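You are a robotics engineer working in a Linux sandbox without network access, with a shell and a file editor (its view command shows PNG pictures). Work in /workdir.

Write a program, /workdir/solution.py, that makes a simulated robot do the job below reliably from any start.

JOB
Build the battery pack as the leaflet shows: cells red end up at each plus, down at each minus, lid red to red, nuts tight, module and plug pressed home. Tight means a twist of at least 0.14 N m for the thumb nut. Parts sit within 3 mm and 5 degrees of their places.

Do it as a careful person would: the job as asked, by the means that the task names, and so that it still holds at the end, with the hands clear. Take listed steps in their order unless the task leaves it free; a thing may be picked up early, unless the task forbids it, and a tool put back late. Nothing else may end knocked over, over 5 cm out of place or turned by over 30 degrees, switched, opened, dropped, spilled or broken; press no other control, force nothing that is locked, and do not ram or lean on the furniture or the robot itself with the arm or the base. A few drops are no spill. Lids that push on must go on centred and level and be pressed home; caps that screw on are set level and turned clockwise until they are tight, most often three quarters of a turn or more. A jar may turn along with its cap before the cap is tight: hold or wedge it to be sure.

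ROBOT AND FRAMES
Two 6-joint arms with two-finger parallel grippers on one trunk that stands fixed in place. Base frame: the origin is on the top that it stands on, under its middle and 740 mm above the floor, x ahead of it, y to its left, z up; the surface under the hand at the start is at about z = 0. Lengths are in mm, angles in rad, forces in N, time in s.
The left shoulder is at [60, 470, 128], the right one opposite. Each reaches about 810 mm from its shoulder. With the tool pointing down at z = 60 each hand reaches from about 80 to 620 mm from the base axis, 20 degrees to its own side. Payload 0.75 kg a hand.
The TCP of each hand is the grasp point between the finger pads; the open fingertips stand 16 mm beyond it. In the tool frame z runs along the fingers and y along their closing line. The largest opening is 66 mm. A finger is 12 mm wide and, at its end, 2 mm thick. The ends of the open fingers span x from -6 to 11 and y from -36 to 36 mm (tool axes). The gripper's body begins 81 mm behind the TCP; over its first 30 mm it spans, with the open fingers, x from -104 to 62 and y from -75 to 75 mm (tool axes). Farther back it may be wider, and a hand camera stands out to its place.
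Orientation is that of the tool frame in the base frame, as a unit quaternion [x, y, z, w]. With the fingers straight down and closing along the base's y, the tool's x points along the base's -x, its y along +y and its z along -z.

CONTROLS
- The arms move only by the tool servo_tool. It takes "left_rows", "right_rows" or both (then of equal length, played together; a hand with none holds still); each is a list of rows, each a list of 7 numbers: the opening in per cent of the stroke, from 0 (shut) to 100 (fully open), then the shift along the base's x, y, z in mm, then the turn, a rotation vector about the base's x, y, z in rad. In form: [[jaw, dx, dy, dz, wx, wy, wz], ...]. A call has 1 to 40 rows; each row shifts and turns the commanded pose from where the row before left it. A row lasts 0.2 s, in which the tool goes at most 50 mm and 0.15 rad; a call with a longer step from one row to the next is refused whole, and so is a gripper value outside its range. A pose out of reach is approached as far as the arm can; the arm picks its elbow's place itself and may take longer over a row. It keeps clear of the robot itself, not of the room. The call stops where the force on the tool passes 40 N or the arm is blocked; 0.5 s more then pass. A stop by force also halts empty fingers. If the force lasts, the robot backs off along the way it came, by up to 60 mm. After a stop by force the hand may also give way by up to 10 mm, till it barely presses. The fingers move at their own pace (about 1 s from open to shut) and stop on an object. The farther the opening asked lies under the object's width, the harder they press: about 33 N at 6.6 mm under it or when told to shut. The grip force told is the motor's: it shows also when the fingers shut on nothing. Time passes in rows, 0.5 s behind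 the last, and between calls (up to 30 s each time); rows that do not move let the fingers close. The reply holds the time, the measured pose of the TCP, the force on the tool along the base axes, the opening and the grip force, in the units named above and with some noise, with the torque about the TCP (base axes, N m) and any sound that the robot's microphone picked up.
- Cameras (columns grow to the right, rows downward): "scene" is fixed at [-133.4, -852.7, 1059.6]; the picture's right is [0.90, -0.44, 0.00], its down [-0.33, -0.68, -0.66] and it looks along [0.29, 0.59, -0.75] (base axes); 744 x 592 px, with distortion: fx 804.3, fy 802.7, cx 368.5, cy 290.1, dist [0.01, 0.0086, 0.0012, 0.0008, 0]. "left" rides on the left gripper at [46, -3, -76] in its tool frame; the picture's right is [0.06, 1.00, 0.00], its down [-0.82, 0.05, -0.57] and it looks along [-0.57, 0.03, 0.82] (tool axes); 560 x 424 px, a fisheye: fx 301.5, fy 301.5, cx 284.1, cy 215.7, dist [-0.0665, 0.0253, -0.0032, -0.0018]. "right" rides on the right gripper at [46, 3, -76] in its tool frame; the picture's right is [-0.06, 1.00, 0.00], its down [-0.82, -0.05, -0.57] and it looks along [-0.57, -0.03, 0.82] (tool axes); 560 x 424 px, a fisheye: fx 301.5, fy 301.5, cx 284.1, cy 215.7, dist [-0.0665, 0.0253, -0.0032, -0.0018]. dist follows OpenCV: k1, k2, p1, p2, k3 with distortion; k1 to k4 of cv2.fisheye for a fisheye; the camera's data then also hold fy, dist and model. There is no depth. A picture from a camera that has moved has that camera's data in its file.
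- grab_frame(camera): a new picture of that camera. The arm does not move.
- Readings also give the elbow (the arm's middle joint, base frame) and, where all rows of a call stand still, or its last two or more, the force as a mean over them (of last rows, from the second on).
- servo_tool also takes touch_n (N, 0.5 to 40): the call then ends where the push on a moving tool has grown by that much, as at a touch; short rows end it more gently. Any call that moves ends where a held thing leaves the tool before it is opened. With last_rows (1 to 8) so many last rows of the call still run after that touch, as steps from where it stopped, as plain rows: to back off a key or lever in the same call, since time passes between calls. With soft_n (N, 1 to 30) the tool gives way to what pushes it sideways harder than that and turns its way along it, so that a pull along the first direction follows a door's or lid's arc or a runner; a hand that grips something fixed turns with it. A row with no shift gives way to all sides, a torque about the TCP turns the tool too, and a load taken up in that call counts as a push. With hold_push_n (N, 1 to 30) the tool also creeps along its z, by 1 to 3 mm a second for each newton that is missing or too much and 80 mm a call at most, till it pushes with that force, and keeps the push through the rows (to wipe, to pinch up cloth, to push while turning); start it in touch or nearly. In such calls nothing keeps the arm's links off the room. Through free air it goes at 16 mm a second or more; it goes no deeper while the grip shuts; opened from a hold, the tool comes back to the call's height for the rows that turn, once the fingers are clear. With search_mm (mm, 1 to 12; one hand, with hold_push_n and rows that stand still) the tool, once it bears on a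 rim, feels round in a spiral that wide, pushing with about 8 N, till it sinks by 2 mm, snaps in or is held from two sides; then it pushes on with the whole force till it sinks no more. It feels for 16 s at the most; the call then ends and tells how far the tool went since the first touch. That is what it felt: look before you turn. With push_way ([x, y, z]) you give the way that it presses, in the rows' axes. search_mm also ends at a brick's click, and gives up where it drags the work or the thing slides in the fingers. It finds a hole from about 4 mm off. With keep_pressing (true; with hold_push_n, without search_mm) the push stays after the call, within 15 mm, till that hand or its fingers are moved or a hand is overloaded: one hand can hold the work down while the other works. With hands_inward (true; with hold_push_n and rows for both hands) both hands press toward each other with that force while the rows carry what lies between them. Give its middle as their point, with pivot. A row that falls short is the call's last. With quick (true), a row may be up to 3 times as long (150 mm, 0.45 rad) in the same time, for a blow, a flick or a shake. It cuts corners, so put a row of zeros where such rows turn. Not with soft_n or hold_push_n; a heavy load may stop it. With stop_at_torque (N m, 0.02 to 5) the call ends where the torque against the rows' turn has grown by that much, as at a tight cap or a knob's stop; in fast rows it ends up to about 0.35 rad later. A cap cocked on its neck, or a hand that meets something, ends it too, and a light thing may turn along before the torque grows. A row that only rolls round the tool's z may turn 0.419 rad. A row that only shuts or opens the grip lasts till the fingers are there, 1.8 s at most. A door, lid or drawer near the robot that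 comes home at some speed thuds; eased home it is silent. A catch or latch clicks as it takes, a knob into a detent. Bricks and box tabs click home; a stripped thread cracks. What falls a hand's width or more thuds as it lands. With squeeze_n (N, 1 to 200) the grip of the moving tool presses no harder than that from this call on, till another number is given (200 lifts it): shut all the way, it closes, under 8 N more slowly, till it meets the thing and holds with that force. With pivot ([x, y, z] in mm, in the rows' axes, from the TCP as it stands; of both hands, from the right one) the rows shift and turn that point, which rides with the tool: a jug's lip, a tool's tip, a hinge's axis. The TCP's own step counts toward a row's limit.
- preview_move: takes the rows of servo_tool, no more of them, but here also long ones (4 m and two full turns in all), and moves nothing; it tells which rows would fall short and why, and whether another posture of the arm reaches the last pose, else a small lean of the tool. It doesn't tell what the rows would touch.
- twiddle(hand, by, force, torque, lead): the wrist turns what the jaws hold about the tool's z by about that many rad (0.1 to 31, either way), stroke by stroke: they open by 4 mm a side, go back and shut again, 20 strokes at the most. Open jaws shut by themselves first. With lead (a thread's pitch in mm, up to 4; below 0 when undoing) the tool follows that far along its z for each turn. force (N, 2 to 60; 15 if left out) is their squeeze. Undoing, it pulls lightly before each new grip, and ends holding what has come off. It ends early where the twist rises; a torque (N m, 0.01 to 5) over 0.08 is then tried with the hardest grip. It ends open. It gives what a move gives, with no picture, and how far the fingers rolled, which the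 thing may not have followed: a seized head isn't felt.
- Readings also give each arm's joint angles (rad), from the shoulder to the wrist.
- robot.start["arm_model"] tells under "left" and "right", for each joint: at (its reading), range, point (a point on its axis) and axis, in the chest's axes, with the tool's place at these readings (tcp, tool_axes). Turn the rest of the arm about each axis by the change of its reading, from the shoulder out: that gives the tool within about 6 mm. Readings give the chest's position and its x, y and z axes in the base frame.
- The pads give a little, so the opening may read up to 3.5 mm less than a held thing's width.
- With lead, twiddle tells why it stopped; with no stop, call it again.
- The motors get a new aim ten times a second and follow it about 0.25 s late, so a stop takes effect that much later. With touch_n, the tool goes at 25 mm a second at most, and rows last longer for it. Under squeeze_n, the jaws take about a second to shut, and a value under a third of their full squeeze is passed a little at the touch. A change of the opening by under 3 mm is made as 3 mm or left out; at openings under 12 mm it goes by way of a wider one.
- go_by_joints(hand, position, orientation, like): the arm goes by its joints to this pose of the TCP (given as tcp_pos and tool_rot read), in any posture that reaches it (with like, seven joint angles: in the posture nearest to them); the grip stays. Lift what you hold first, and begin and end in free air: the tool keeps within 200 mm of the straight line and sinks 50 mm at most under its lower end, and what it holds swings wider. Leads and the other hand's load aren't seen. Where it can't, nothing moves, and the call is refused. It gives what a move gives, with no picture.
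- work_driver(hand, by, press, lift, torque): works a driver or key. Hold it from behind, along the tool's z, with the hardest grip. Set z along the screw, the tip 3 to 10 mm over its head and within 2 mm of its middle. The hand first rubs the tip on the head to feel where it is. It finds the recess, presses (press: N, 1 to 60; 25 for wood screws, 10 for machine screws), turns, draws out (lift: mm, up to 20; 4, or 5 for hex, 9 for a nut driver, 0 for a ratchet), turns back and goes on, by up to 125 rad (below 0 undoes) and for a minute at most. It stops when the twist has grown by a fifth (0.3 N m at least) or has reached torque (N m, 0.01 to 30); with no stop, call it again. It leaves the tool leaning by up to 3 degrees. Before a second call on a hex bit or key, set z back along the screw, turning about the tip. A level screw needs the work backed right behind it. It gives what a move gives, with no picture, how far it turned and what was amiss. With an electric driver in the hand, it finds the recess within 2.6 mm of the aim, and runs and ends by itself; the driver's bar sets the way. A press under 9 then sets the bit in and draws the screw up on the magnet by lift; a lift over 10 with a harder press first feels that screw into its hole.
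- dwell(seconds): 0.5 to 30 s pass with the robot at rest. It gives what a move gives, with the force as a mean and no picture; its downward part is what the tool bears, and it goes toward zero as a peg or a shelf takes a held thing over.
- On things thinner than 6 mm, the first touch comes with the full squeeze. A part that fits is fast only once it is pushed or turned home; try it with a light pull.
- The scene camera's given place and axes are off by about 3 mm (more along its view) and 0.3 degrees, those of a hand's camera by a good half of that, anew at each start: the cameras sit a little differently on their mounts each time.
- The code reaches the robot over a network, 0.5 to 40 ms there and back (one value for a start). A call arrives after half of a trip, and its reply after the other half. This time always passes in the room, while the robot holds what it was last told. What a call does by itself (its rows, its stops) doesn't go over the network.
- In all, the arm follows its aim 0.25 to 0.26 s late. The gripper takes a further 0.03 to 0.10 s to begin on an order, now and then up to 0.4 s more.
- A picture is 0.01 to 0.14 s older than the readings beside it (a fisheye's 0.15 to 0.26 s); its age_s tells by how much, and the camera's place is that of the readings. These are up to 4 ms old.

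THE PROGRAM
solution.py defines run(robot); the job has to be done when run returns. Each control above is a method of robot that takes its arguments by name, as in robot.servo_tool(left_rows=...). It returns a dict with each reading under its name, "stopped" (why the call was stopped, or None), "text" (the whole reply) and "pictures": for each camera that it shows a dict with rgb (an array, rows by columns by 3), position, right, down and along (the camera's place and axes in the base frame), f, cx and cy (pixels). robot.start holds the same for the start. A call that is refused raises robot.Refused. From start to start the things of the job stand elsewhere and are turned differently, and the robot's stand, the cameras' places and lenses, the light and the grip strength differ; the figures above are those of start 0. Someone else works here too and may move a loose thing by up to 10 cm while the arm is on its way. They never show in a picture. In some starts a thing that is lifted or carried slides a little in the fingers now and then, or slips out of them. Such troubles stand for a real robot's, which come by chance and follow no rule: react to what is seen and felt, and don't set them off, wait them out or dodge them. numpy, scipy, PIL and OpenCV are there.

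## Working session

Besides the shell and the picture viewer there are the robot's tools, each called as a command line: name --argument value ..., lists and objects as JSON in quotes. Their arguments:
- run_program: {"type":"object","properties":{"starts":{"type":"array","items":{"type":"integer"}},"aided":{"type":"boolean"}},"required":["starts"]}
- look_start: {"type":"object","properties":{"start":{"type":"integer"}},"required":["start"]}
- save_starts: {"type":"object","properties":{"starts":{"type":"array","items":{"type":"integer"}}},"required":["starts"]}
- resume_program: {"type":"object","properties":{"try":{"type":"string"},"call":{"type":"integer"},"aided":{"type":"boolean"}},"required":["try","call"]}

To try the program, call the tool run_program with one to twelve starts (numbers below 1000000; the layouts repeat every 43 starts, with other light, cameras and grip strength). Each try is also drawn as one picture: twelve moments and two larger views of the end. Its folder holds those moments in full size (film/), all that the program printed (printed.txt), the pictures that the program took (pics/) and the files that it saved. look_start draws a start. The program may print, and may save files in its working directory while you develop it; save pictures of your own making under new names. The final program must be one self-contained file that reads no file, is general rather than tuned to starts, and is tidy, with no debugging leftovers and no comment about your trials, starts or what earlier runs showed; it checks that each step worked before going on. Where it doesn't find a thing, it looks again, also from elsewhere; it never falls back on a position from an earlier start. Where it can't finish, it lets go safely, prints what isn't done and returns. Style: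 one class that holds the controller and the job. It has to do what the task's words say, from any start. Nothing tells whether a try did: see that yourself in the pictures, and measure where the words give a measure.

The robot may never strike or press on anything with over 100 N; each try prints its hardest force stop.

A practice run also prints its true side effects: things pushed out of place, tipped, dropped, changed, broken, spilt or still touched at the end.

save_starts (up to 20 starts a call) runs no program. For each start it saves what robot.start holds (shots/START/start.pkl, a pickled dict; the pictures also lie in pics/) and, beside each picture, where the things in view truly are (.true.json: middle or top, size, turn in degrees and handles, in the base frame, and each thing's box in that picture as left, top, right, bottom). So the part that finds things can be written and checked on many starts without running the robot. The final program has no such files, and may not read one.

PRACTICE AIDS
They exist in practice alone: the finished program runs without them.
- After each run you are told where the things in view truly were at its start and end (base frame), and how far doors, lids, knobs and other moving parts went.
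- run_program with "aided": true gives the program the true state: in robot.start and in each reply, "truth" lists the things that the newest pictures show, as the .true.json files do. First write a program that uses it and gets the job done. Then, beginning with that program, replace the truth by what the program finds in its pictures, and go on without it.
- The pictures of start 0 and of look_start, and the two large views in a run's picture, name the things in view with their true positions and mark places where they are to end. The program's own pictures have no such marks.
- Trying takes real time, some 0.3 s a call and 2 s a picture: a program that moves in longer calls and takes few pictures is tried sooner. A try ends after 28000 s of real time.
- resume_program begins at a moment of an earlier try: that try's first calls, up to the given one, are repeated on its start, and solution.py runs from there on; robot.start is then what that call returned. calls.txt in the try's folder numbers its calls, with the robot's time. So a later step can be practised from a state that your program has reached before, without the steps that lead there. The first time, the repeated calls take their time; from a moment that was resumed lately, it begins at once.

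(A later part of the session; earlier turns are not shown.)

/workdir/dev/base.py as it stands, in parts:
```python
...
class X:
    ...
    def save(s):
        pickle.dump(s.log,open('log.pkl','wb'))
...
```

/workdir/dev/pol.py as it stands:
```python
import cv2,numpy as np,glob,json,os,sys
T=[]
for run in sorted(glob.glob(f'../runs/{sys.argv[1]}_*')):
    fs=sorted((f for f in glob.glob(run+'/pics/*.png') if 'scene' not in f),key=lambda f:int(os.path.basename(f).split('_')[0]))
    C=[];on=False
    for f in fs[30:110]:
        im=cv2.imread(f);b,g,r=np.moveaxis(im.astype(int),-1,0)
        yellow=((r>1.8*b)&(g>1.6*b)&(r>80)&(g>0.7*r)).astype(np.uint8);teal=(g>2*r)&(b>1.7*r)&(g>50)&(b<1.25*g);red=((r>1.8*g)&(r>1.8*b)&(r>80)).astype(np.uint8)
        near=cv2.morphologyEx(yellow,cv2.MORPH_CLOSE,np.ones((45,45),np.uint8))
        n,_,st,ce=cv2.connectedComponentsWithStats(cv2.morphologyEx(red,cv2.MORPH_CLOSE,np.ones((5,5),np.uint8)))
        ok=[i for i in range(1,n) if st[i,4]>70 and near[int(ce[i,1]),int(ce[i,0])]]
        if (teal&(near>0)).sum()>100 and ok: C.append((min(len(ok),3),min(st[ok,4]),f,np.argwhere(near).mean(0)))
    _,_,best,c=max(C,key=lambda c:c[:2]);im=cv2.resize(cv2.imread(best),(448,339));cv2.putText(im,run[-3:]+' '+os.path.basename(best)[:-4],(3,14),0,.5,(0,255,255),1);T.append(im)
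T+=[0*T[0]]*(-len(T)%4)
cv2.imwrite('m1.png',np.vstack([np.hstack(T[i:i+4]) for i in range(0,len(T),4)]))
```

View /workdir/dev/m1.png

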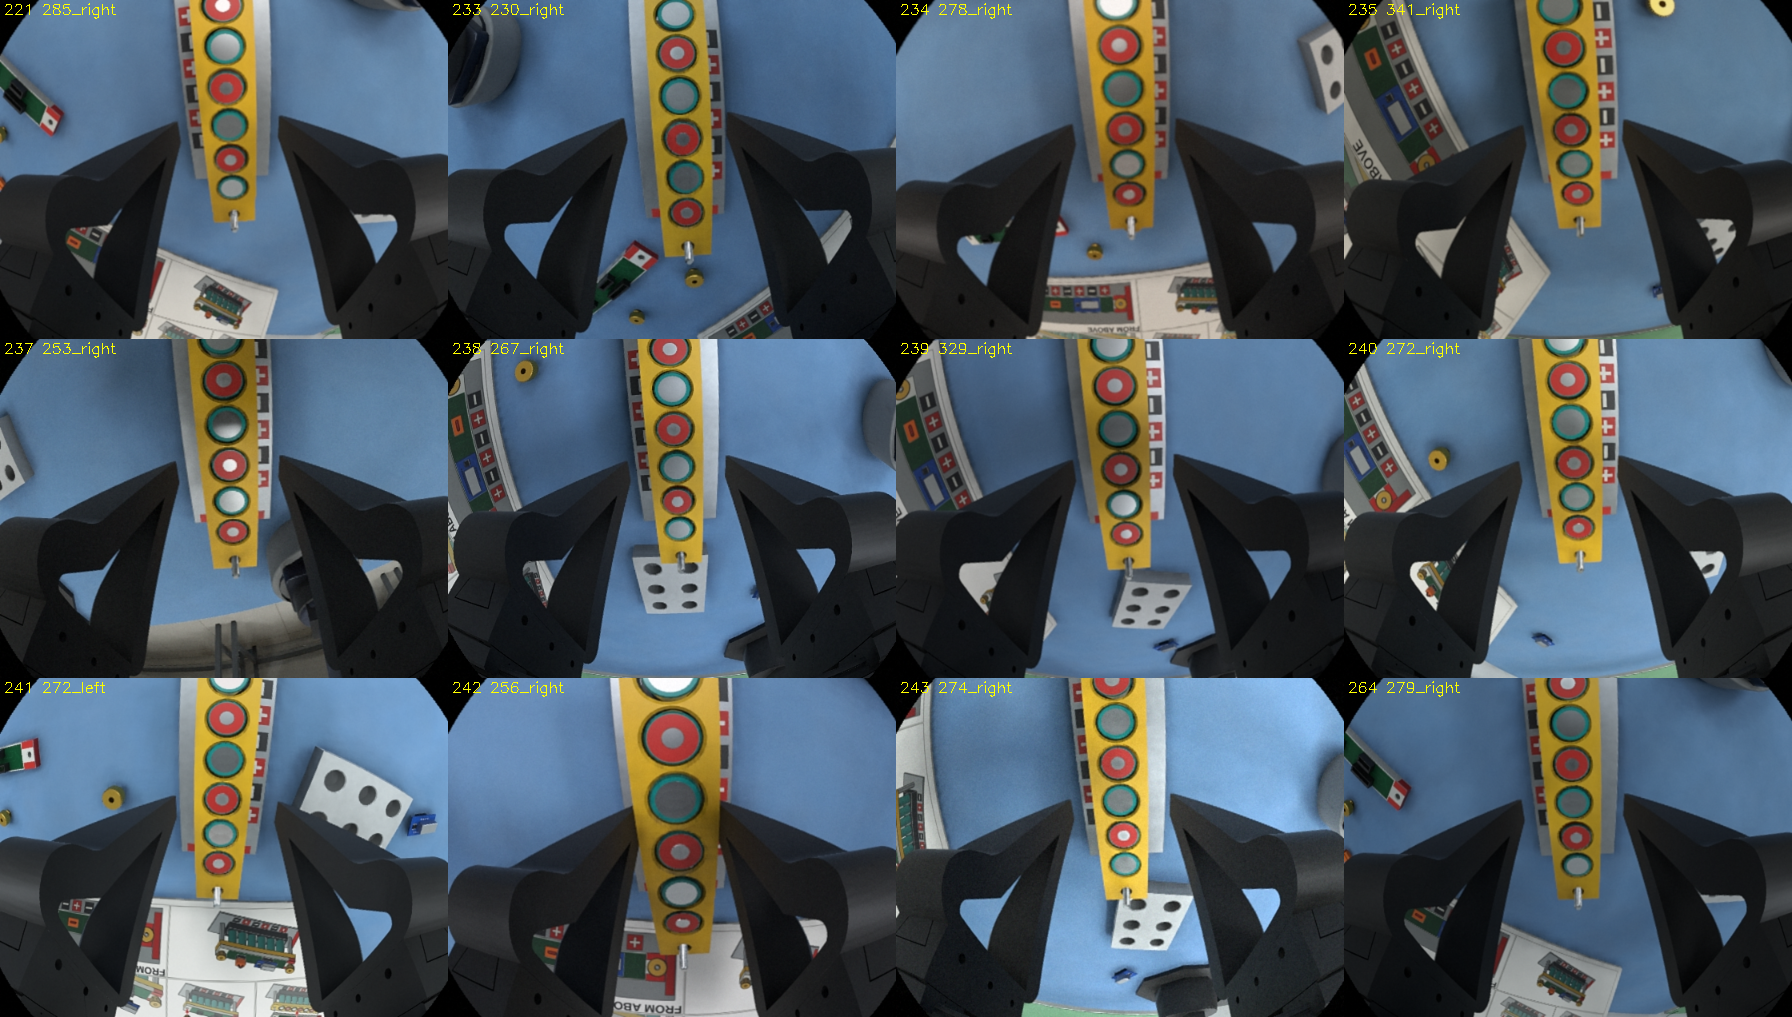

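View /workdir/dev/m2.png

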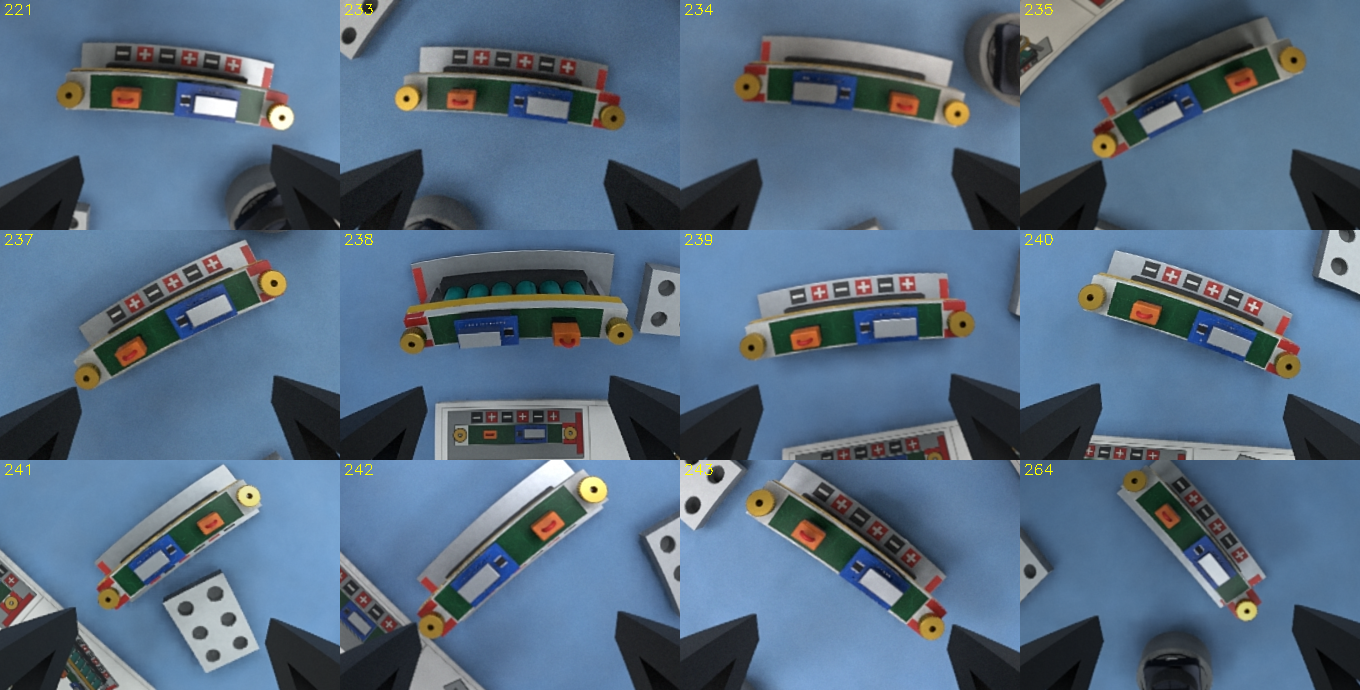

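run_program --starts '[244,245,246,247,248,249,250,251,252,279,294,298]'

```text
start 244: the program ran to its end; ended at 1315 s after 670 calls; force stops 0; side effects: none; picture: runs/071_start244/film.png
truly, at the start (base frame, mm): cell cradle middle [184.0, 6.0, 45.0], turned -115.0 degrees; teal cell middle [274.0, 206.0, 9.0], turned -153.0 degrees; teal cell middle [135.0, 234.0, 38.0], turned -38.0 degrees; teal cell middle [137.0, 158.0, 38.0], turned 12.0 degrees; teal cell middle [136.0, 196.0, 38.0], turned 62.0 degrees; teal cell middle [297.0, 308.0, 9.0], turned 153.0 degrees; teal cell middle [177.0, 159.0, 38.0], turned 162.0 degrees; yellow cell spacer middle [-41.0, -189.0, 6.0], turned 45.0 degrees; contact lid middle [194.0, -231.0, 10.0], turned -84.0 degrees; thumb nut middle [328.0, -130.0, 8.0], turned -127.0 degrees; thumb nut middle [288.0, -240.0, 8.0], turned -77.0 degrees; blue protection module middle [155.0, 296.0, 9.0], turned -97.0 degrees; orange link plug middle [350.0, -254.0, 6.0], turned 142.0 degrees; battery pack leaflet middle [492.0, 26.0, 133.0], turned -94.0 degrees; cell stand middle [156.0, 196.0, 10.0], turned -88.0 degrees
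truly, at the end (base frame, mm): cell cradle middle [185.0, 6.0, 45.0], turned -114.0 degrees; teal cell middle [172.0, -24.0, 42.0], turned 127.0 degrees; teal cell middle [162.0, -44.0, 42.0], turned -79.0 degrees; teal cell middle [207.0, 56.0, 42.0], turned 31.0 degrees; teal cell middle [180.0, -3.0, 42.0], turned 36.0 degrees; teal cell middle [189.0, 16.0, 42.0], turned -128.0 degrees; teal cell middle [198.0, 36.0, 42.0], turned 121.0 degrees; yellow cell spacer middle [184.0, 7.0, 69.0], turned 66.0 degrees; contact lid middle [184.0, 6.0, 84.0], turned -114.0 degrees; thumb nut middle [153.0, -66.0, 93.0], turned -161.0 degrees; thumb nut middle [217.0, 78.0, 93.0], turned -121.0 degrees; blue protection module middle [193.0, 26.0, 95.0], turned -114.0 degrees; orange link plug middle [170.0, -27.0, 102.0], turned -115.0 degrees; cell stand middle [156.0, 196.0, 10.0], turned -88.0 degrees

start 245: the program ran to its end; ended at 1438 s after 737 calls; force stops 0; side effects: none; picture: runs/071_start245/film.png
truly, at the start (base frame, mm): cell cradle middle [289.0, -45.0, 45.0], turned 20.0 degrees; teal cell middle [327.0, 115.0, 9.0], turned 153.0 degrees; teal cell middle [240.0, 153.0, 38.0], turned -40.0 degrees; teal cell middle [240.0, 77.0, 38.0], turned 10.0 degrees; teal cell middle [240.0, 115.0, 38.0], turned 60.0 degrees; teal cell middle [125.0, 191.0, 9.0], turned -107.0 degrees; teal cell middle [280.0, 77.0, 38.0], turned 160.0 degrees; yellow cell spacer middle [61.0, -146.0, 6.0], turned -121.0 degrees; contact lid middle [242.0, -343.0, 10.0], turned -89.0 degrees; thumb nut middle [220.0, -210.0, 8.0], turned 171.0 degrees; thumb nut middle [264.0, -203.0, 8.0], turned -98.0 degrees; blue protection module middle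 [179.0, 272.0, 9.0], turned 127.0 degrees; orange link plug middle [439.0, -365.0, 6.0], turned 46.0 degrees; cell stand middle [260.0, 115.0, 10.0], turned -90.0 degrees; battery pack leaflet middle [531.0, -51.0, 133.0], turned -92.0 degrees
truly, at the end (base frame, mm): cell cradle middle [291.0, -46.0, 45.0], turned 20.0 degrees; teal cell middle [281.0, -50.0, 42.0], turned 33.0 degrees; teal cell middle [343.0, -27.0, 42.0], turned 24.0 degrees; teal cell middle [240.0, -65.0, 42.0], turned -14.0 degrees; teal cell middle [301.0, -42.0, 42.0], turned 5.0 degrees; teal cell middle [322.0, -34.0, 42.0], turned 60.0 degrees; teal cell middle [260.0, -58.0, 42.0], turned 91.0 degrees; yellow cell spacer middle [291.0, -46.0, 69.0], turned -160.0 degrees; contact lid middle [292.0, -46.0, 84.0], turned 20.0 degrees; thumb nut middle [365.0, -18.0, 93.0], turned -75.0 degrees; thumb nut middle [217.0, -73.0, 93.0], turned -103.0 degrees; blue protection module middle [271.0, -54.0, 95.0], turned 19.0 degrees; orange link plug middle [325.0, -34.0, 102.0], turned -160.0 degrees; cell stand middle [259.0, 114.0, 10.0], turned -90.0 degrees
Setback: the module is not where it was

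start 246: the program ran to its end; ended at 1207 s after 606 calls; force stops 0; side effects: none; picture: runs/071_start246/film.png
truly, at the start (base frame, mm): cell cradle middle [222.0, 0.0, 45.0], turned 178.0 degrees; teal cell middle [328.0, 310.0, 38.0], turned -84.0 degrees; teal cell middle [284.0, 343.0, 38.0], turned -34.0 degrees; teal cell middle [292.0, 268.0, 38.0], turned 16.0 degrees; teal cell middle [288.0, 306.0, 38.0], turned 66.0 degrees; teal cell middle [350.0, 398.0, 9.0], turned 130.0 degrees; teal cell middle [332.0, 272.0, 38.0], turned 166.0 degrees; yellow cell spacer middle [132.0, 126.0, 6.0], turned 7.0 degrees; contact lid middle [228.0, -176.0, 10.0], turned 116.0 degrees; thumb nut middle [316.0, -71.0, 8.0], turned -78.0 degrees; thumb nut middle [316.0, -202.0, 8.0], turned -132.0 degrees; blue protection module middle [213.0, 401.0, 9.0], turned -55.0 degrees; orange link plug middle [279.0, -313.0, 6.0], turned -8.0 degrees; cell stand middle [308.0, 308.0, 10.0], turned -84.0 degrees; battery pack leaflet middle [545.0, 41.0, 133.0], turned -89.0 degrees
truly, at the end (base frame, mm): cell cradle middle [222.0, 7.0, 45.0], turned -178.0 degrees; teal cell middle [277.0, 9.0, 42.0], turned -134.0 degrees; teal cell middle [168.0, 6.0, 42.0], turned -9.0 degrees; teal cell middle [233.0, 8.0, 42.0], turned 147.0 degrees; teal cell middle [211.0, 7.0, 42.0], turned 150.0 degrees; teal cell middle [189.0, 6.0, 42.0], turned 78.0 degrees; teal cell middle [255.0, 8.0, 42.0], turned -154.0 degrees; yellow cell spacer middle [222.0, 8.0, 69.0], turned 2.0 degrees; contact lid middle [222.0, 8.0, 84.0], turned -178.0 degrees; thumb nut middle [143.0, 5.0, 93.0], turned 12.0 degrees; thumb nut middle [301.0, 9.0, 93.0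], turned -165.0 degrees; blue protection module middle [244.0, 8.0, 95.0], turned -178.0 degrees; orange link plug middle [186.0, 7.0, 102.0], turned -178.0 degrees; cell stand middle [307.0, 308.0, 10.0], turned -84.0 degrees

start 247: the program ran to its end; ended at 1298 s after 664 calls; force stops 0; side effects: none; picture: runs/071_start247/film.png
truly, at the start (base frame, mm): cell cradle middle [176.0, 81.0, 45.0], turned 111.0 degrees; teal cell middle [355.0, 262.0, 38.0], turned -58.0 degrees; teal cell middle [301.0, 273.0, 38.0], turned -8.0 degrees; teal cell middle [341.0, 209.0, 38.0], turned 42.0 degrees; teal cell middle [321.0, 241.0, 38.0], turned 92.0 degrees; teal cell middle [206.0, 261.0, 9.0], turned 161.0 degrees; teal cell middle [375.0, 230.0, 38.0], turned -168.0 degrees; yellow cell spacer middle [190.0, -213.0, 6.0], turned 111.0 degrees; contact lid middle [294.0, -189.0, 10.0], turned -103.0 degrees; thumb nut middle [276.0, -37.0, 8.0], turned 36.0 degrees; thumb nut middle [364.0, -16.0, 8.0], turned -106.0 degrees; blue protection module middle [296.0, 399.0, 9.0], turned 170.0 degrees; orange link plug middle [414.0, -276.0, 6.0], turned -157.0 degrees; cell stand middle [338.0, 252.0, 10.0], turned -58.0 degrees; battery pack leaflet middle [559.0, 116.0, 133.0], turned -97.0 degrees
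truly, at the end (base frame, mm): cell cradle middle [175.0, 83.0, 45.0], turned 110.0 degrees; teal cell middle [180.0, 72.0, 42.0], turned 155.0 degrees; teal cell middle [156.0, 134.0, 42.0], turned -35.0 degrees; teal cell middle [172.0, 93.0, 42.0], turned 80.0 degrees; teal cell middle [164.0, 114.0, 42.0], turned 34.0 degrees; yellow cell spacer middle [176.0, 83.0, 69.0], turned -70.0 degrees; contact lid middle [176.0, 83.0, 84.0], turned 110.0 degrees; thumb nut middle [148.0, 157.0, 93.0], turned -46.0 degrees; thumb nut middle [203.0, 9.0, 93.0], turned -134.0 degrees; blue protection module middle [183.0, 63.0, 95.0], turned 110.0 degrees; orange link plug middle [163.0, 117.0, 102.0], turned 111.0 degrees; cell stand middle [339.0, 252.0, 10.0], turned -58.0 degrees

start 248: the program ran to its end; ended at 1319 s after 648 calls; force stops 0; side effects: none; picture: runs/071_start248/film.png
truly, at the start (base frame, mm): cell cradle middle [136.0, 75.0, 45.0], turned -96.0 degrees; teal cell middle [181.0, 270.0, 38.0], turned -84.0 degrees; teal cell middle [137.0, 304.0, 38.0], turned -34.0 degrees; teal cell middle [145.0, 228.0, 38.0], turned 16.0 degrees; teal cell middle [141.0, 266.0, 38.0], turned 66.0 degrees; teal cell middle [266.0, 334.0, 9.0], turned 104.0 degrees; teal cell middle [185.0, 232.0, 38.0], turned 166.0 degrees; yellow cell spacer middle [55.0, -157.0, 6.0], turned -148.0 degrees; contact lid middle [250.0, -59.0, 10.0], turned -94.0 degrees; thumb nut middle [343.0, -69.0, 8.0], turned -172.0 degrees; thumb nut middle [334.0, -138.0, 8.0], turned -2.0 degrees; blue protection module middle [272.0, 428.0, 9.0], turned 127.0 degrees; orange link plug middle [309.0, -189.0, 6.0], turned -126.0 degrees; battery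 pack leaflet middle [502.0, 84.0, 133.0], turned -81.0 degrees; cell stand middle [161.0, 268.0, 10.0], turned -84.0 degrees
truly, at the end (base frame, mm): cell cradle middle [136.0, 75.0, 45.0], turned -95.0 degrees; teal cell middle [136.0, 86.0, 42.0], turned 145.0 degrees; teal cell middle [130.0, 20.0, 42.0], turned -61.0 degrees; teal cell middle [140.0, 129.0, 42.0], turned 50.0 degrees; teal cell middle [134.0, 63.0, 42.0], turned 55.0 degrees; teal cell middle [132.0, 42.0, 42.0], turned -15.0 degrees; teal cell middle [138.0, 107.0, 42.0], turned 124.0 degrees; yellow cell spacer middle [135.0, 75.0, 69.0], turned -95.0 degrees; contact lid middle [135.0, 74.0, 84.0], turned -95.0 degrees; thumb nut middle [143.0, 153.0, 93.0], turned 129.0 degrees; thumb nut middle [128.0, -4.0, 93.0], turned -25.0 degrees; blue protection module middle [138.0, 96.0, 95.0], turned -96.0 degrees; orange link plug middle [133.0, 38.0, 102.0], turned -97.0 degrees; cell stand middle [161.0, 268.0, 10.0], turned -85.0 degrees

start 249: the program ran to its end; ended at 1250 s after 632 calls; force stops 0; side effects: none; picture: runs/071_start249/film.png
truly, at the start (base frame, mm): cell cradle middle [179.0, 27.0, 45.0], turned 63.0 degrees; teal cell middle [168.0, 217.0, 38.0], turned -86.0 degrees; teal cell middle [125.0, 252.0, 38.0], turned -36.0 degrees; teal cell middle [131.0, 176.0, 38.0], turned 14.0 degrees; teal cell middle [128.0, 214.0, 38.0], turned 64.0 degrees; teal cell middle [160.0, 318.0, 9.0], turned 53.0 degrees; teal cell middle [171.0, 179.0, 38.0], turned 164.0 degrees; yellow cell spacer middle [164.0, -196.0, 6.0], turned 60.0 degrees; contact lid middle [312.0, -247.0, 10.0], turned -100.0 degrees; thumb nut middle [400.0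, -125.0, 8.0], turned 157.0 degrees; thumb nut middle [412.0, -242.0, 8.0], turned -148.0 degrees; blue protection module middle [262.0, 282.0, 9.0], turned -117.0 degrees; orange link plug middle [515.0, -266.0, 6.0], turned -53.0 degrees; battery pack leaflet middle [551.0, 27.0, 133.0], turned -92.0 degrees; cell stand middle [148.0, 215.0, 10.0], turned -86.0 degrees
truly, at the end (base frame, mm): cell cradle middle [179.0, 27.0, 45.0], turned 63.0 degrees; teal cell middle [174.0, 18.0, 42.0], turned 108.0 degrees; teal cell middle [204.0, 76.0, 42.0], turned -83.0 degrees; teal cell middle [154.0, -22.0, 42.0], turned 28.0 degrees; teal cell middle [184.0, 37.0, 42.0], turned 33.0 degrees; teal cell middle [194.0, 57.0, 42.0], turned 0.0 degrees; teal cell middle [164.0, -2.0, 42.0], turned 118.0 degrees; yellow cell spacer middle [179.0, 27.0, 69.0], turned 63.0 degrees; contact lid middle [179.0, 27.0, 84.0], turned 63.0 degrees; thumb nut middle [215.0, 98.0, 93.0], turned 89.0 degrees; thumb nut middle [143.0, -43.0, 93.0], turned 148.0 degrees; blue protection module middle [169.0, 8.0, 95.0], turned 63.0 degrees; orange link plug middle [195.0, 59.0, 102.0], turned -117.0 degrees; cell stand middle [148.0, 216.0, 10.0], turned -86.0 degrees

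start 250: the program ran to its end; ended at 1525 s after 759 calls; force stops 0; side effects: none; picture: runs/071_start250/film.png
truly, at the start (base frame, mm): cell cradle middle [230.0, 5.0, 45.0], turned -14.0 degrees; teal cell middle [350.0, 176.0, 38.0], turned -120.0 degrees; teal cell middle [335.0, 228.0, 38.0], turned -70.0 degrees; teal cell middle [297.0, 163.0, 38.0], turned -20.0 degrees; teal cell middle [316.0, 196.0, 38.0], turned 30.0 degrees; teal cell middle [159.0, 294.0, 9.0], turned -136.0 degrees; teal cell middle [331.0, 143.0, 38.0], turned 130.0 degrees; yellow cell spacer middle [207.0, -227.0, 6.0], turned 107.0 degrees; contact lid middle [289.0, -245.0, 10.0], turned -90.0 degrees; thumb nut middle [339.0, -158.0, 8.0], turned -36.0 degrees; thumb nut middle [206.0, -93.0, 8.0], turned -92.0 degrees; blue protection module middle [253.0, 384.0, 9.0], turned 11.0 degrees; orange link plug middle [339.0, -108.0, 6.0], turned -165.0 degrees; cell stand middle [333.0, 186.0, 10.0], turned -120.0 degrees; battery pack leaflet middle [530.0, 46.0, 133.0], turned -93.0 degrees
truly, at the end (base frame, mm): cell cradle middle [229.0, 1.0, 45.0], turned -15.0 degrees; teal cell middle [176.0, 15.0, 42.0], turned -150.0 degrees; teal cell middle [282.0, -14.0, 42.0], turned -41.0 degrees; teal cell middle [218.0, 3.0, 42.0], turned 116.0 degrees; teal cell middle [240.0, -2.0, 42.0], turned 134.0 degrees; teal cell middle [261.0, -8.0, 42.0], turned -179.0 degrees; teal cell middle [198.0, 9.0, 42.0], turned 160.0 degrees; yellow cell spacer middle [229.0, 0.0, 69.0], turned -15.0 degrees; contact lid middle [230.0, 0.0, 84.0], turned -14.0 degrees; thumb nut middle [153.0, 21.0, 93.0], turned -79.0 degrees; thumb nut middle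 [306.0, -20.0, 93.0], turned -58.0 degrees; blue protection module middle [208.0, 6.0, 95.0], turned -14.0 degrees; orange link plug middle [264.0, -9.0, 102.0], turned -14.0 degrees; cell stand middle [333.0, 186.0, 10.0], turned -120.0 degrees
Setback: the cell doesn't go into its place

start 251: the program ran to its end; ended at 1302 s after 642 calls; force stops 0; side effects: none; picture: runs/071_start251/film.png
truly, at the start (base frame, mm): cell cradle middle [204.0, 34.0, 45.0], turned -40.0 degrees; teal cell middle [221.0, 259.0, 38.0], turned -82.0 degrees; teal cell middle [176.0, 291.0, 38.0], turned -32.0 degrees; teal cell middle [186.0, 216.0, 38.0], turned 18.0 degrees; teal cell middle [181.0, 253.0, 38.0], turned 68.0 degrees; teal cell middle [360.0, 214.0, 9.0], turned 15.0 degrees; teal cell middle [226.0, 221.0, 38.0], turned 168.0 degrees; yellow cell spacer middle [59.0, -153.0, 6.0], turned -122.0 degrees; contact lid middle [257.0, -234.0, 10.0], turned -88.0 degrees; thumb nut middle [398.0, -70.0, 8.0], turned 42.0 degrees; thumb nut middle [402.0, -215.0, 8.0], turned -130.0 degrees; blue protection module middle [432.0, 377.0, 9.0], turned 173.0 degrees; orange link plug middle [354.0, -351.0, 6.0], turned -4.0 degrees; cell stand middle [201.0, 256.0, 10.0], turned -82.0 degrees; battery pack leaflet middle [559.0, -3.0, 133.0], turned -99.0 degrees
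truly, at the end (base frame, mm): cell cradle middle [204.0, 34.0, 45.0], turned -40.0 degrees; teal cell middle [196.0, 41.0, 42.0], turned 170.0 degrees; teal cell middle [246.0, -1.0, 42.0], turned -21.0 degrees; teal cell middle [161.0, 69.0, 42.0], turned 106.0 degrees; teal cell middle [212.0, 27.0, 42.0], turned 110.0 degrees; teal cell middle [229.0, 13.0, 42.0], turned -129.0 degrees; teal cell middle [178.0, 55.0, 42.0], turned 173.0 degrees; yellow cell spacer middle [203.0, 34.0, 69.0], turned -40.0 degrees; contact lid middle [203.0, 34.0, 84.0], turned -40.0 degrees; thumb nut middle [143.0, 85.0, 93.0], turned 76.0 degrees; thumb nut middle [265.0, -16.0, 93.0], turned 64.0 degrees; blue protection module middle [186.0, 49.0, 95.0], turned -39.0 degrees; orange link plug middle [231.0, 11.0, 102.0], turned 141.0 degrees; cell stand middle [201.0, 257.0, 10.0], turned -82.0 degrees
Setback: the plug is not where it was

start 252: the program ran to its end; ended at 1406 s after 687 calls; force stops 0; side effects: none; picture: runs/071_start252/film.png
truly, at the start (base frame, mm): cell cradle middle [251.0, -1.0, 45.0], turned 109.0 degrees; teal cell middle [311.0, 221.0, 38.0], turned -113.0 degrees; teal cell middle [289.0, 271.0, 38.0], turned -63.0 degrees; teal cell middle [127.0, 99.0, 9.0], turned -127.0 degrees; teal cell middle [274.0, 236.0, 38.0], turned 37.0 degrees; teal cell middle [326.0, 256.0, 38.0], turned 87.0 degrees; teal cell middle [297.0, 186.0, 38.0], turned 137.0 degrees; yellow cell spacer middle [514.0, -290.0, 6.0], turned 24.0 degrees; contact lid middle [206.0, -261.0, 10.0], turned -101.0 degrees; thumb nut middle [374.0, -123.0, 8.0], turned -3.0 degrees; thumb nut middle [427.0, -139.0, 8.0], turned -100.0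 degrees; blue protection module middle [91.0, 334.0, 9.0], turned -165.0 degrees; orange link plug middle [417.0, -203.0, 6.0], turned 68.0 degrees; battery pack leaflet middle [538.0, 105.0, 133.0], turned -87.0 degrees; cell stand middle [293.0, 229.0, 10.0], turned -113.0 degrees
truly, at the end (base frame, mm): cell cradle middle [251.0, -1.0, 45.0], turned 108.0 degrees; teal cell middle [255.0, -12.0, 42.0], turned 153.0 degrees; teal cell middle [234.0, 51.0, 42.0], turned -97.0 degrees; teal cell middle [241.0, 30.0, 42.0], turned 5.0 degrees; teal cell middle [248.0, 9.0, 42.0], turned 78.0 degrees; teal cell middle [269.0, -54.0, 42.0], turned 174.0 degrees; teal cell middle [262.0, -33.0, 42.0], turned 119.0 degrees; yellow cell spacer middle [251.0, -1.0, 69.0], turned 108.0 degrees; contact lid middle [251.0, -1.0, 84.0], turned 108.0 degrees; thumb nut middle [276.0, -76.0, 93.0], turned -163.0 degrees; thumb nut middle [226.0, 74.0, 93.0], turned 70.0 degrees; blue protection module middle [258.0, -22.0, 95.0], turned 108.0 degrees; orange link plug middle [240.0, 33.0, 102.0], turned 109.0 degrees; cell stand middle [294.0, 229.0, 10.0], turned -113.0 degrees
Setback: the nut is not where it was

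start 279: the program ran to its end; ended at 1317 s after 639 calls; force stops 0; side effects: none; picture: runs/071_start279/film.png
truly, at the start (base frame, mm): cell cradle middle [299.0, 63.0, 45.0], turned 159.0 degrees; teal cell middle [207.0, 226.0, 38.0], turned -113.0 degrees; teal cell middle [185.0, 276.0, 38.0], turned -63.0 degrees; teal cell middle [155.0, 207.0, 38.0], turned -13.0 degrees; teal cell middle [170.0, 242.0, 38.0], turned 37.0 degrees; teal cell middle [310.0, 260.0, 9.0], turned -53.0 degrees; teal cell middle [192.0, 191.0, 38.0], turned 137.0 degrees; yellow cell spacer middle [95.0, 7.0, 6.0], turned -101.0 degrees; contact lid middle [185.0, -131.0, 10.0], turned -87.0 degrees; thumb nut middle [271.0, -171.0, 8.0], turned 92.0 degrees; thumb nut middle [369.0, -113.0, 8.0], turned -42.0 degrees; blue protection module middle [290.0, 374.0, 9.0], turned -18.0 degrees; orange link plug middle [440.0, -201.0, 6.0], turned -79.0 degrees; battery pack leaflet middle [537.0, 96.0, 133.0], turned -95.0 degrees; cell stand middle [188.0, 234.0, 10.0], turned -113.0 degrees
truly, at the end (base frame, mm): cell cradle middle [299.0, 64.0, 45.0], turned 159.0 degrees; teal cell middle [350.0, 45.0, 42.0], turned -156.0 degrees; teal cell middle [309.0, 60.0, 42.0], turned 125.0 degrees; teal cell middle [330.0, 52.0, 42.0], turned -175.0 degrees; yellow cell spacer middle [299.0, 64.0, 69.0], turned 159.0 degrees; contact lid middle [299.0, 64.0, 84.0], turned 159.0 degrees; thumb nut middle [373.0, 36.0, 93.0], turned 89.0 degrees; thumb nut middle [225.0, 92.0, 93.0], turned -63.0 degrees; blue protection module middle [320.0, 57.0, 95.0], turned 159.0 degrees; orange link plug middle [265.0, 77.0, 102.0], turned 159.0 degrees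; cell stand middle [188.0, 234.0, 10.0], turned -113.0 degrees

start 294: the program ran to its end; ended at 1205 s after 605 calls; force stops 0; side effects: none; picture: runs/071_start294/film.png
truly, at the start (base frame, mm): cell cradle middle [204.0, 34.0, 45.0], turned -40.0 degrees; teal cell middle [221.0, 259.0, 38.0], turned -82.0 degrees; teal cell middle [176.0, 291.0, 38.0], turned -32.0 degrees; teal cell middle [186.0, 216.0, 38.0], turned 18.0 degrees; teal cell middle [181.0, 253.0, 38.0], turned 68.0 degrees; teal cell middle [360.0, 214.0, 9.0], turned 15.0 degrees; teal cell middle [226.0, 221.0, 38.0], turned 168.0 degrees; yellow cell spacer middle [58.0, -153.0, 6.0], turned -122.0 degrees; contact lid middle [257.0, -234.0, 10.0], turned -88.0 degrees; thumb nut middle [398.0, -70.0, 8.0], turned 42.0 degrees; thumb nut middle [401.0, -215.0, 8.0], turned -130.0 degrees; blue protection module middle [432.0, 377.0, 9.0], turned 173.0 degrees; orange link plug middle [354.0, -351.0, 6.0], turned -4.0 degrees; cell stand middle [201.0, 256.0, 10.0], turned -82.0 degrees; battery pack leaflet middle [559.0, -3.0, 133.0], turned -99.0 degrees
truly, at the end (base frame, mm): cell cradle middle [201.0, 33.0, 45.0], turned -42.0 degrees; yellow cell spacer middle [201.0, 33.0, 69.0], turned -42.0 degrees; contact lid middle [201.0, 33.0, 84.0], turned -42.0 degrees; thumb nut middle [142.0, 86.0, 93.0], turned 53.0 degrees; thumb nut middle [260.0, -20.0, 93.0], turned -82.0 degrees; blue protection module middle [184.0, 48.0, 95.0], turned -42.0 degrees; orange link plug middle [228.0, 9.0, 102.0], turned 138.0 degrees; cell stand middle [201.0, 256.0, 10.0], turned -83.0 degrees

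start 298: the program ran to its end; ended at 1206 s after 603 calls; force stops 0; side effects: none; picture: runs/071_start298/film.png
truly, at the start (base frame, mm): cell cradle middle [124.0, -5.0, 45.0], turned 95.0 degrees; teal cell middle [351.0, 301.0, 38.0], turned -70.0 degrees; teal cell middle [300.0, 323.0, 38.0], turned -20.0 degrees; teal cell middle [327.0, 251.0, 38.0], turned 30.0 degrees; teal cell middle [313.0, 287.0, 38.0], turned 80.0 degrees; teal cell middle [338.0, 336.0, 38.0], turned 130.0 degrees; teal cell middle [364.0, 265.0, 38.0], turned -180.0 degrees; yellow cell spacer middle [137.0, -244.0, 6.0], turned -103.0 degrees; contact lid middle [230.0, -94.0, 10.0], turned -87.0 degrees; thumb nut middle [367.0, 25.0, 8.0], turned 60.0 degrees; thumb nut middle [414.0, -105.0, 8.0], turned 136.0 degrees; blue protection module middle [374.0, 406.0, 9.0], turned -71.0 degrees; orange link plug middle [503.0, -118.0, 6.0], turned 152.0 degrees; cell stand middle [332.0, 294.0, 10.0], turned -70.0 degrees; battery pack leaflet middle [561.0, 156.0, 133.0], turned -90.0 degrees
truly, at the end (base frame, mm): cell cradle middle [124.0, -4.0, 45.0], turned 95.0 degrees; teal cell middle [121.0, 29.0, 42.0], turned 140.0 degrees; teal cell middle [119.0, 51.0, 42.0], turned -76.0 degrees; teal cell middle [125.0, -15.0, 42.0], turned 61.0 degrees; teal cell middle [123.0, 7.0, 42.0], turned 62.0 degrees; teal cell middle [129.0, -58.0, 42.0], turned -19.0 degrees; teal cell middle [127.0, -37.0, 42.0], turned 121.0 degrees; yellow cell spacer middle [125.0, -4.0, 69.0], turned -85.0 degrees; contact lid middle [124.0, -3.0, 84.0], turned 95.0 degrees; thumb nut middle [117.0, 75.0, 93.0], turned -44.0 degrees; thumb nut middle [131.0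, -82.0, 93.0], turned 122.0 degrees; blue protection module middle [126.0, -25.0, 95.0], turned 95.0 degrees; orange link plug middle [121.0, 32.0, 102.0], turned -85.0 degrees; cell stand middle [332.0, 294.0, 10.0], turned -70.0 degrees; battery pack leaflet middle [561.0, 156.0, 133.0], turned -90.0 degrees
```

```bash
cd /workdir/dev; export OMP_NUM_THREADS=1; python pol.py 071; python - <<'E'
import cv2,numpy as np,glob,os
T=[]
for run in sorted(glob.glob('../runs/071_*')):
    f=max((f for f in glob.glob(run+'/pics/*.png') if 'scene' not in f),key=lambda f:int(os.path.basename(f).split('_')[0]))
    im=cv2.imread(f)[0:230,110:450].copy();cv2.putText(im,run[-3:],(3,14),0,.5,(0,255,255),1);T.append(im)
cv2.imwrite('m2.png',np.vstack([np.hstack(T[i:i+4]) for i in range(0,len(T),4)]))
E
cmp ../solution.py final_v4.txt && cmp ../solution.py ../runs/071_start298/solution.py && cmp ../solution.py ../runs/070_start221/solution.py && echo same; grep -H . ../runs/07[01]_*/printed.txt | cut -c1-130
```

```text
same
../runs/070_start234/printed.txt:Setback: the right arm was stopped: stopped in row 10 (right hand): the held thing left the tool;
../runs/070_start234/printed.txt:Setback: the module is not where it was
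../runs/070_start264/printed.txt:Setback: the right arm was stopped: stopped in row 5 (right hand): the held thing left the tool; 
../runs/071_start245/printed.txt:Setback: the module is not where it was
../runs/071_start250/printed.txt:Setback: the cell doesn't go into its place
../runs/071_start251/printed.txt:Setback: the plug is not where it was
../runs/071_start252/printed.txt:Setback: the nut is not where it was
```

View /workdir/dev/m1.png

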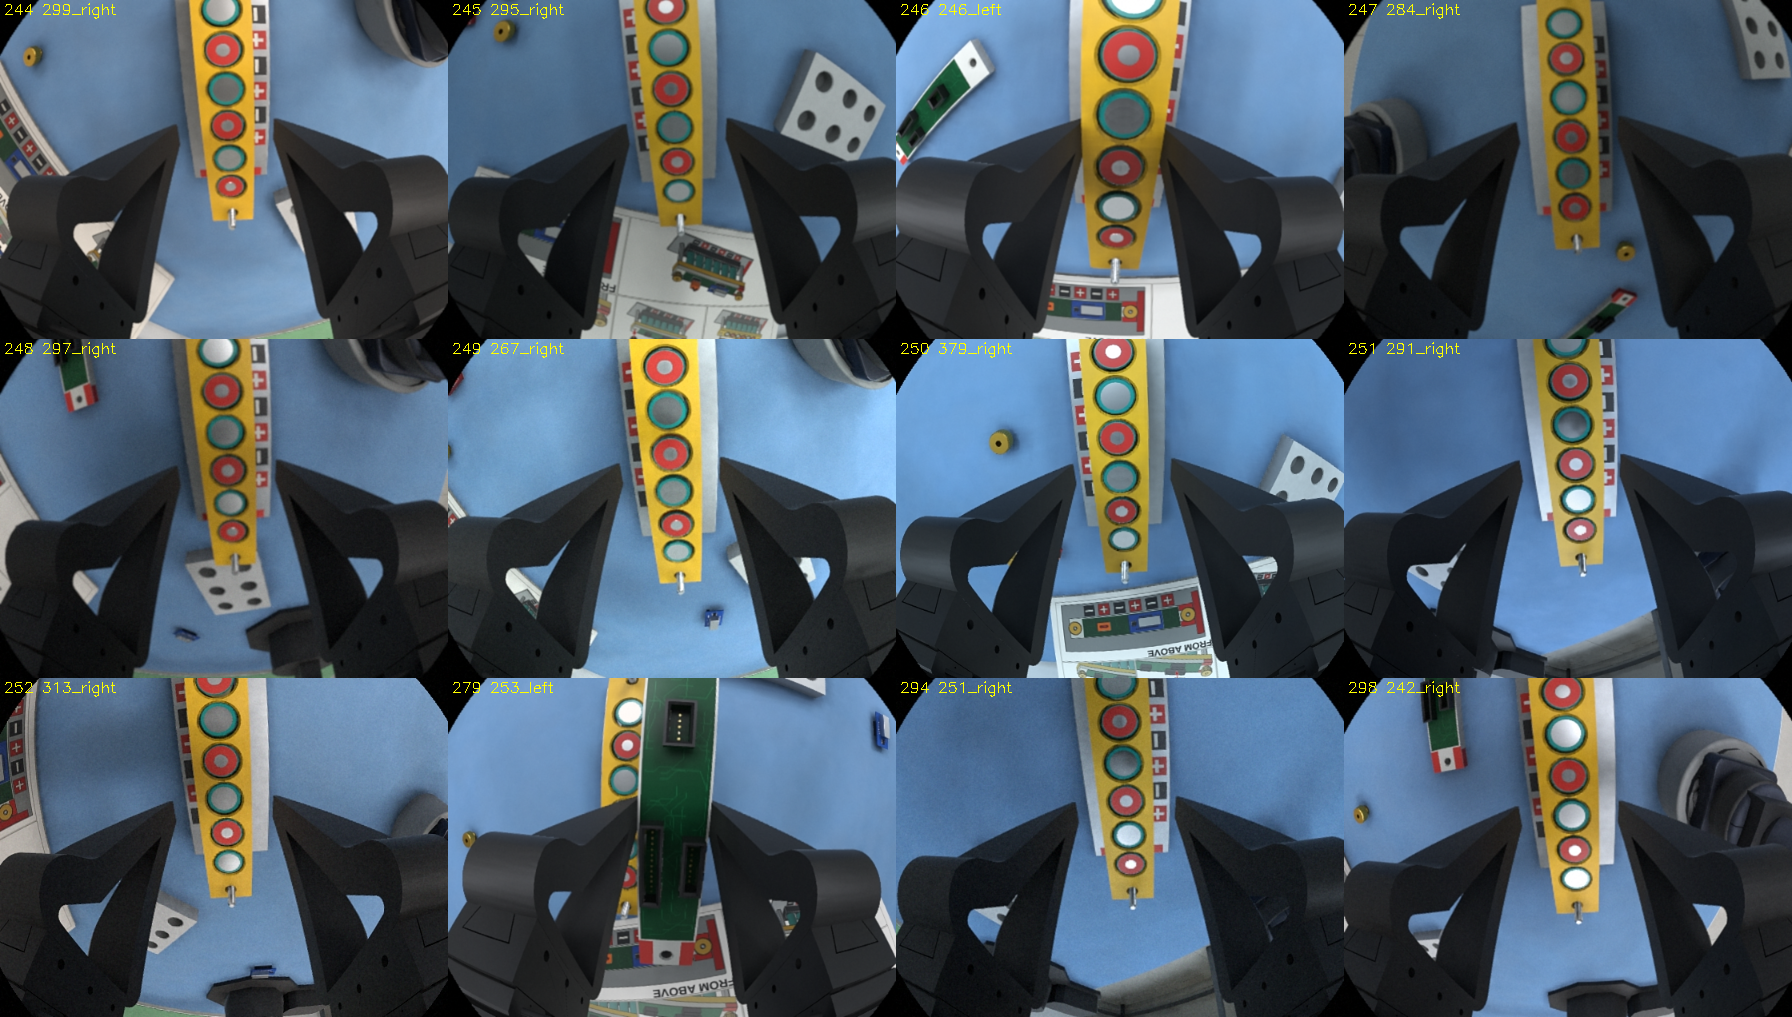

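View /workdir/dev/m2.png

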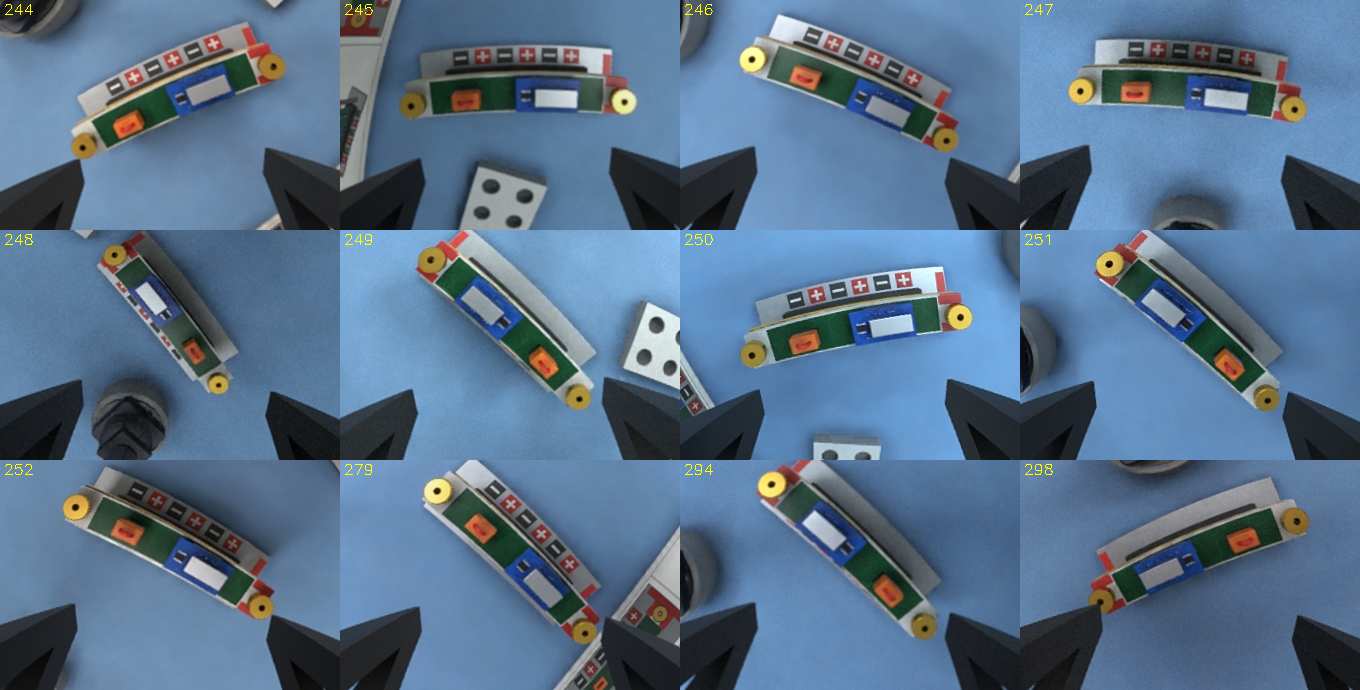

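```bash
cd /workdir; cmp solution.py dev/final_v4.txt && echo same; python3 -m py_compile solution.py && echo compiles; wc -l solution.py; grep -n "open(\|truth\|pickle\|imwrite\|\.save(" solution.py | head; ls runs/071_start279; ls runs/071_start279/pics | grep png | tr '\n' ' '; echo; cat runs/071_start279/printed.txt | head -60
```

```text
same
compiles
2047 solution.py
calls.txt
film
film.png
pics
printed.txt
solution.py
000_left.png 000_right.png 000_scene.png 007_scene.png 010_left.png 016_right.png 022_left.png 026_left.png 028_left.png 035_left.png 038_left.png 051_left.png 057_left.png 061_left.png 067_left.png 069_left.png 075_left.png 079_left.png 083_left.png 089_left.png 094_left.png 097_left.png 102_left.png 104_left.png 110_left.png 114_left.png 118_left.png 123_left.png 127_left.png 132_left.png 134_left.png 140_left.png 142_left.png 145_left.png 151_left.png 155_left.png 159_left.png 161_left.png 166_left.png 169_left.png 171_left.png 176_left.png 181_left.png 184_left.png 186_left.png 192_left.png 194_left.png 197_left.png 202_left.png 207_left.png 210_left.png 213_left.png 216_left.png 222_left.png 225_left.png 228_left.png 234_left.png 238_left.png 243_left.png 245_left.png 250_left.png 253_left.png 256_left.png 261_left.png 265_left.png 269_right.png 271_right.png 274_right.png 276_right.png 282_right.png 284_right.png 286_right.png 291_right.png 296_left.png 298_left.png 303_left.png 305_left.png 307_left.png 315_left.png 319_left.png 323_left.png 327_left.png 338_left.png 351_left.png 361_left.png 369_left.png 377_left.png 385_left.png 394_left.png 425_left.png 433_left.png 438_right.png 440_right.png 445_right.png 447_right.png 449_right.png 454_right.png 459_left.png 461_left.png 470_left.png 472_left.png 474_left.png 481_left.png 486_left.png 490_left.png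 493_left.png 500_left.png 508_left.png 517_left.png 525_left.png 532_left.png 541_left.png 550_left.png 580_left.png 590_left.png 593_left.png 596_left.png 598_left.png 603_left.png 606_left.png 608_left.png 619_left.png 627_left.png 632_right.png 636_right.png 638_right.png 644_right.png 648_right.png 650_right.png 655_right.png 660_left.png 662_left.png 667_left.png 669_left.png 671_left.png 679_left.png 690_left.png 693_left.png 
```

```bash
cd /workdir; python3 - <<'E'
from PIL import Image, ImageDraw
n=['207','210','213','216','222','225','228','234','238']
W=Image.new('RGB',(560*3,424*3))
for i,k in enumerate(n):
    im=Image.open(f'runs/071_start279/pics/{k}_left.png').convert('RGB')
    ImageDraw.Draw(im).text((5,5),k,fill=(255,255,0))
    W.paste(im,((i%3)*560,(i//3)*424))
W.save('/tmp/chk279.png')
E
```

```text
(no output)
```

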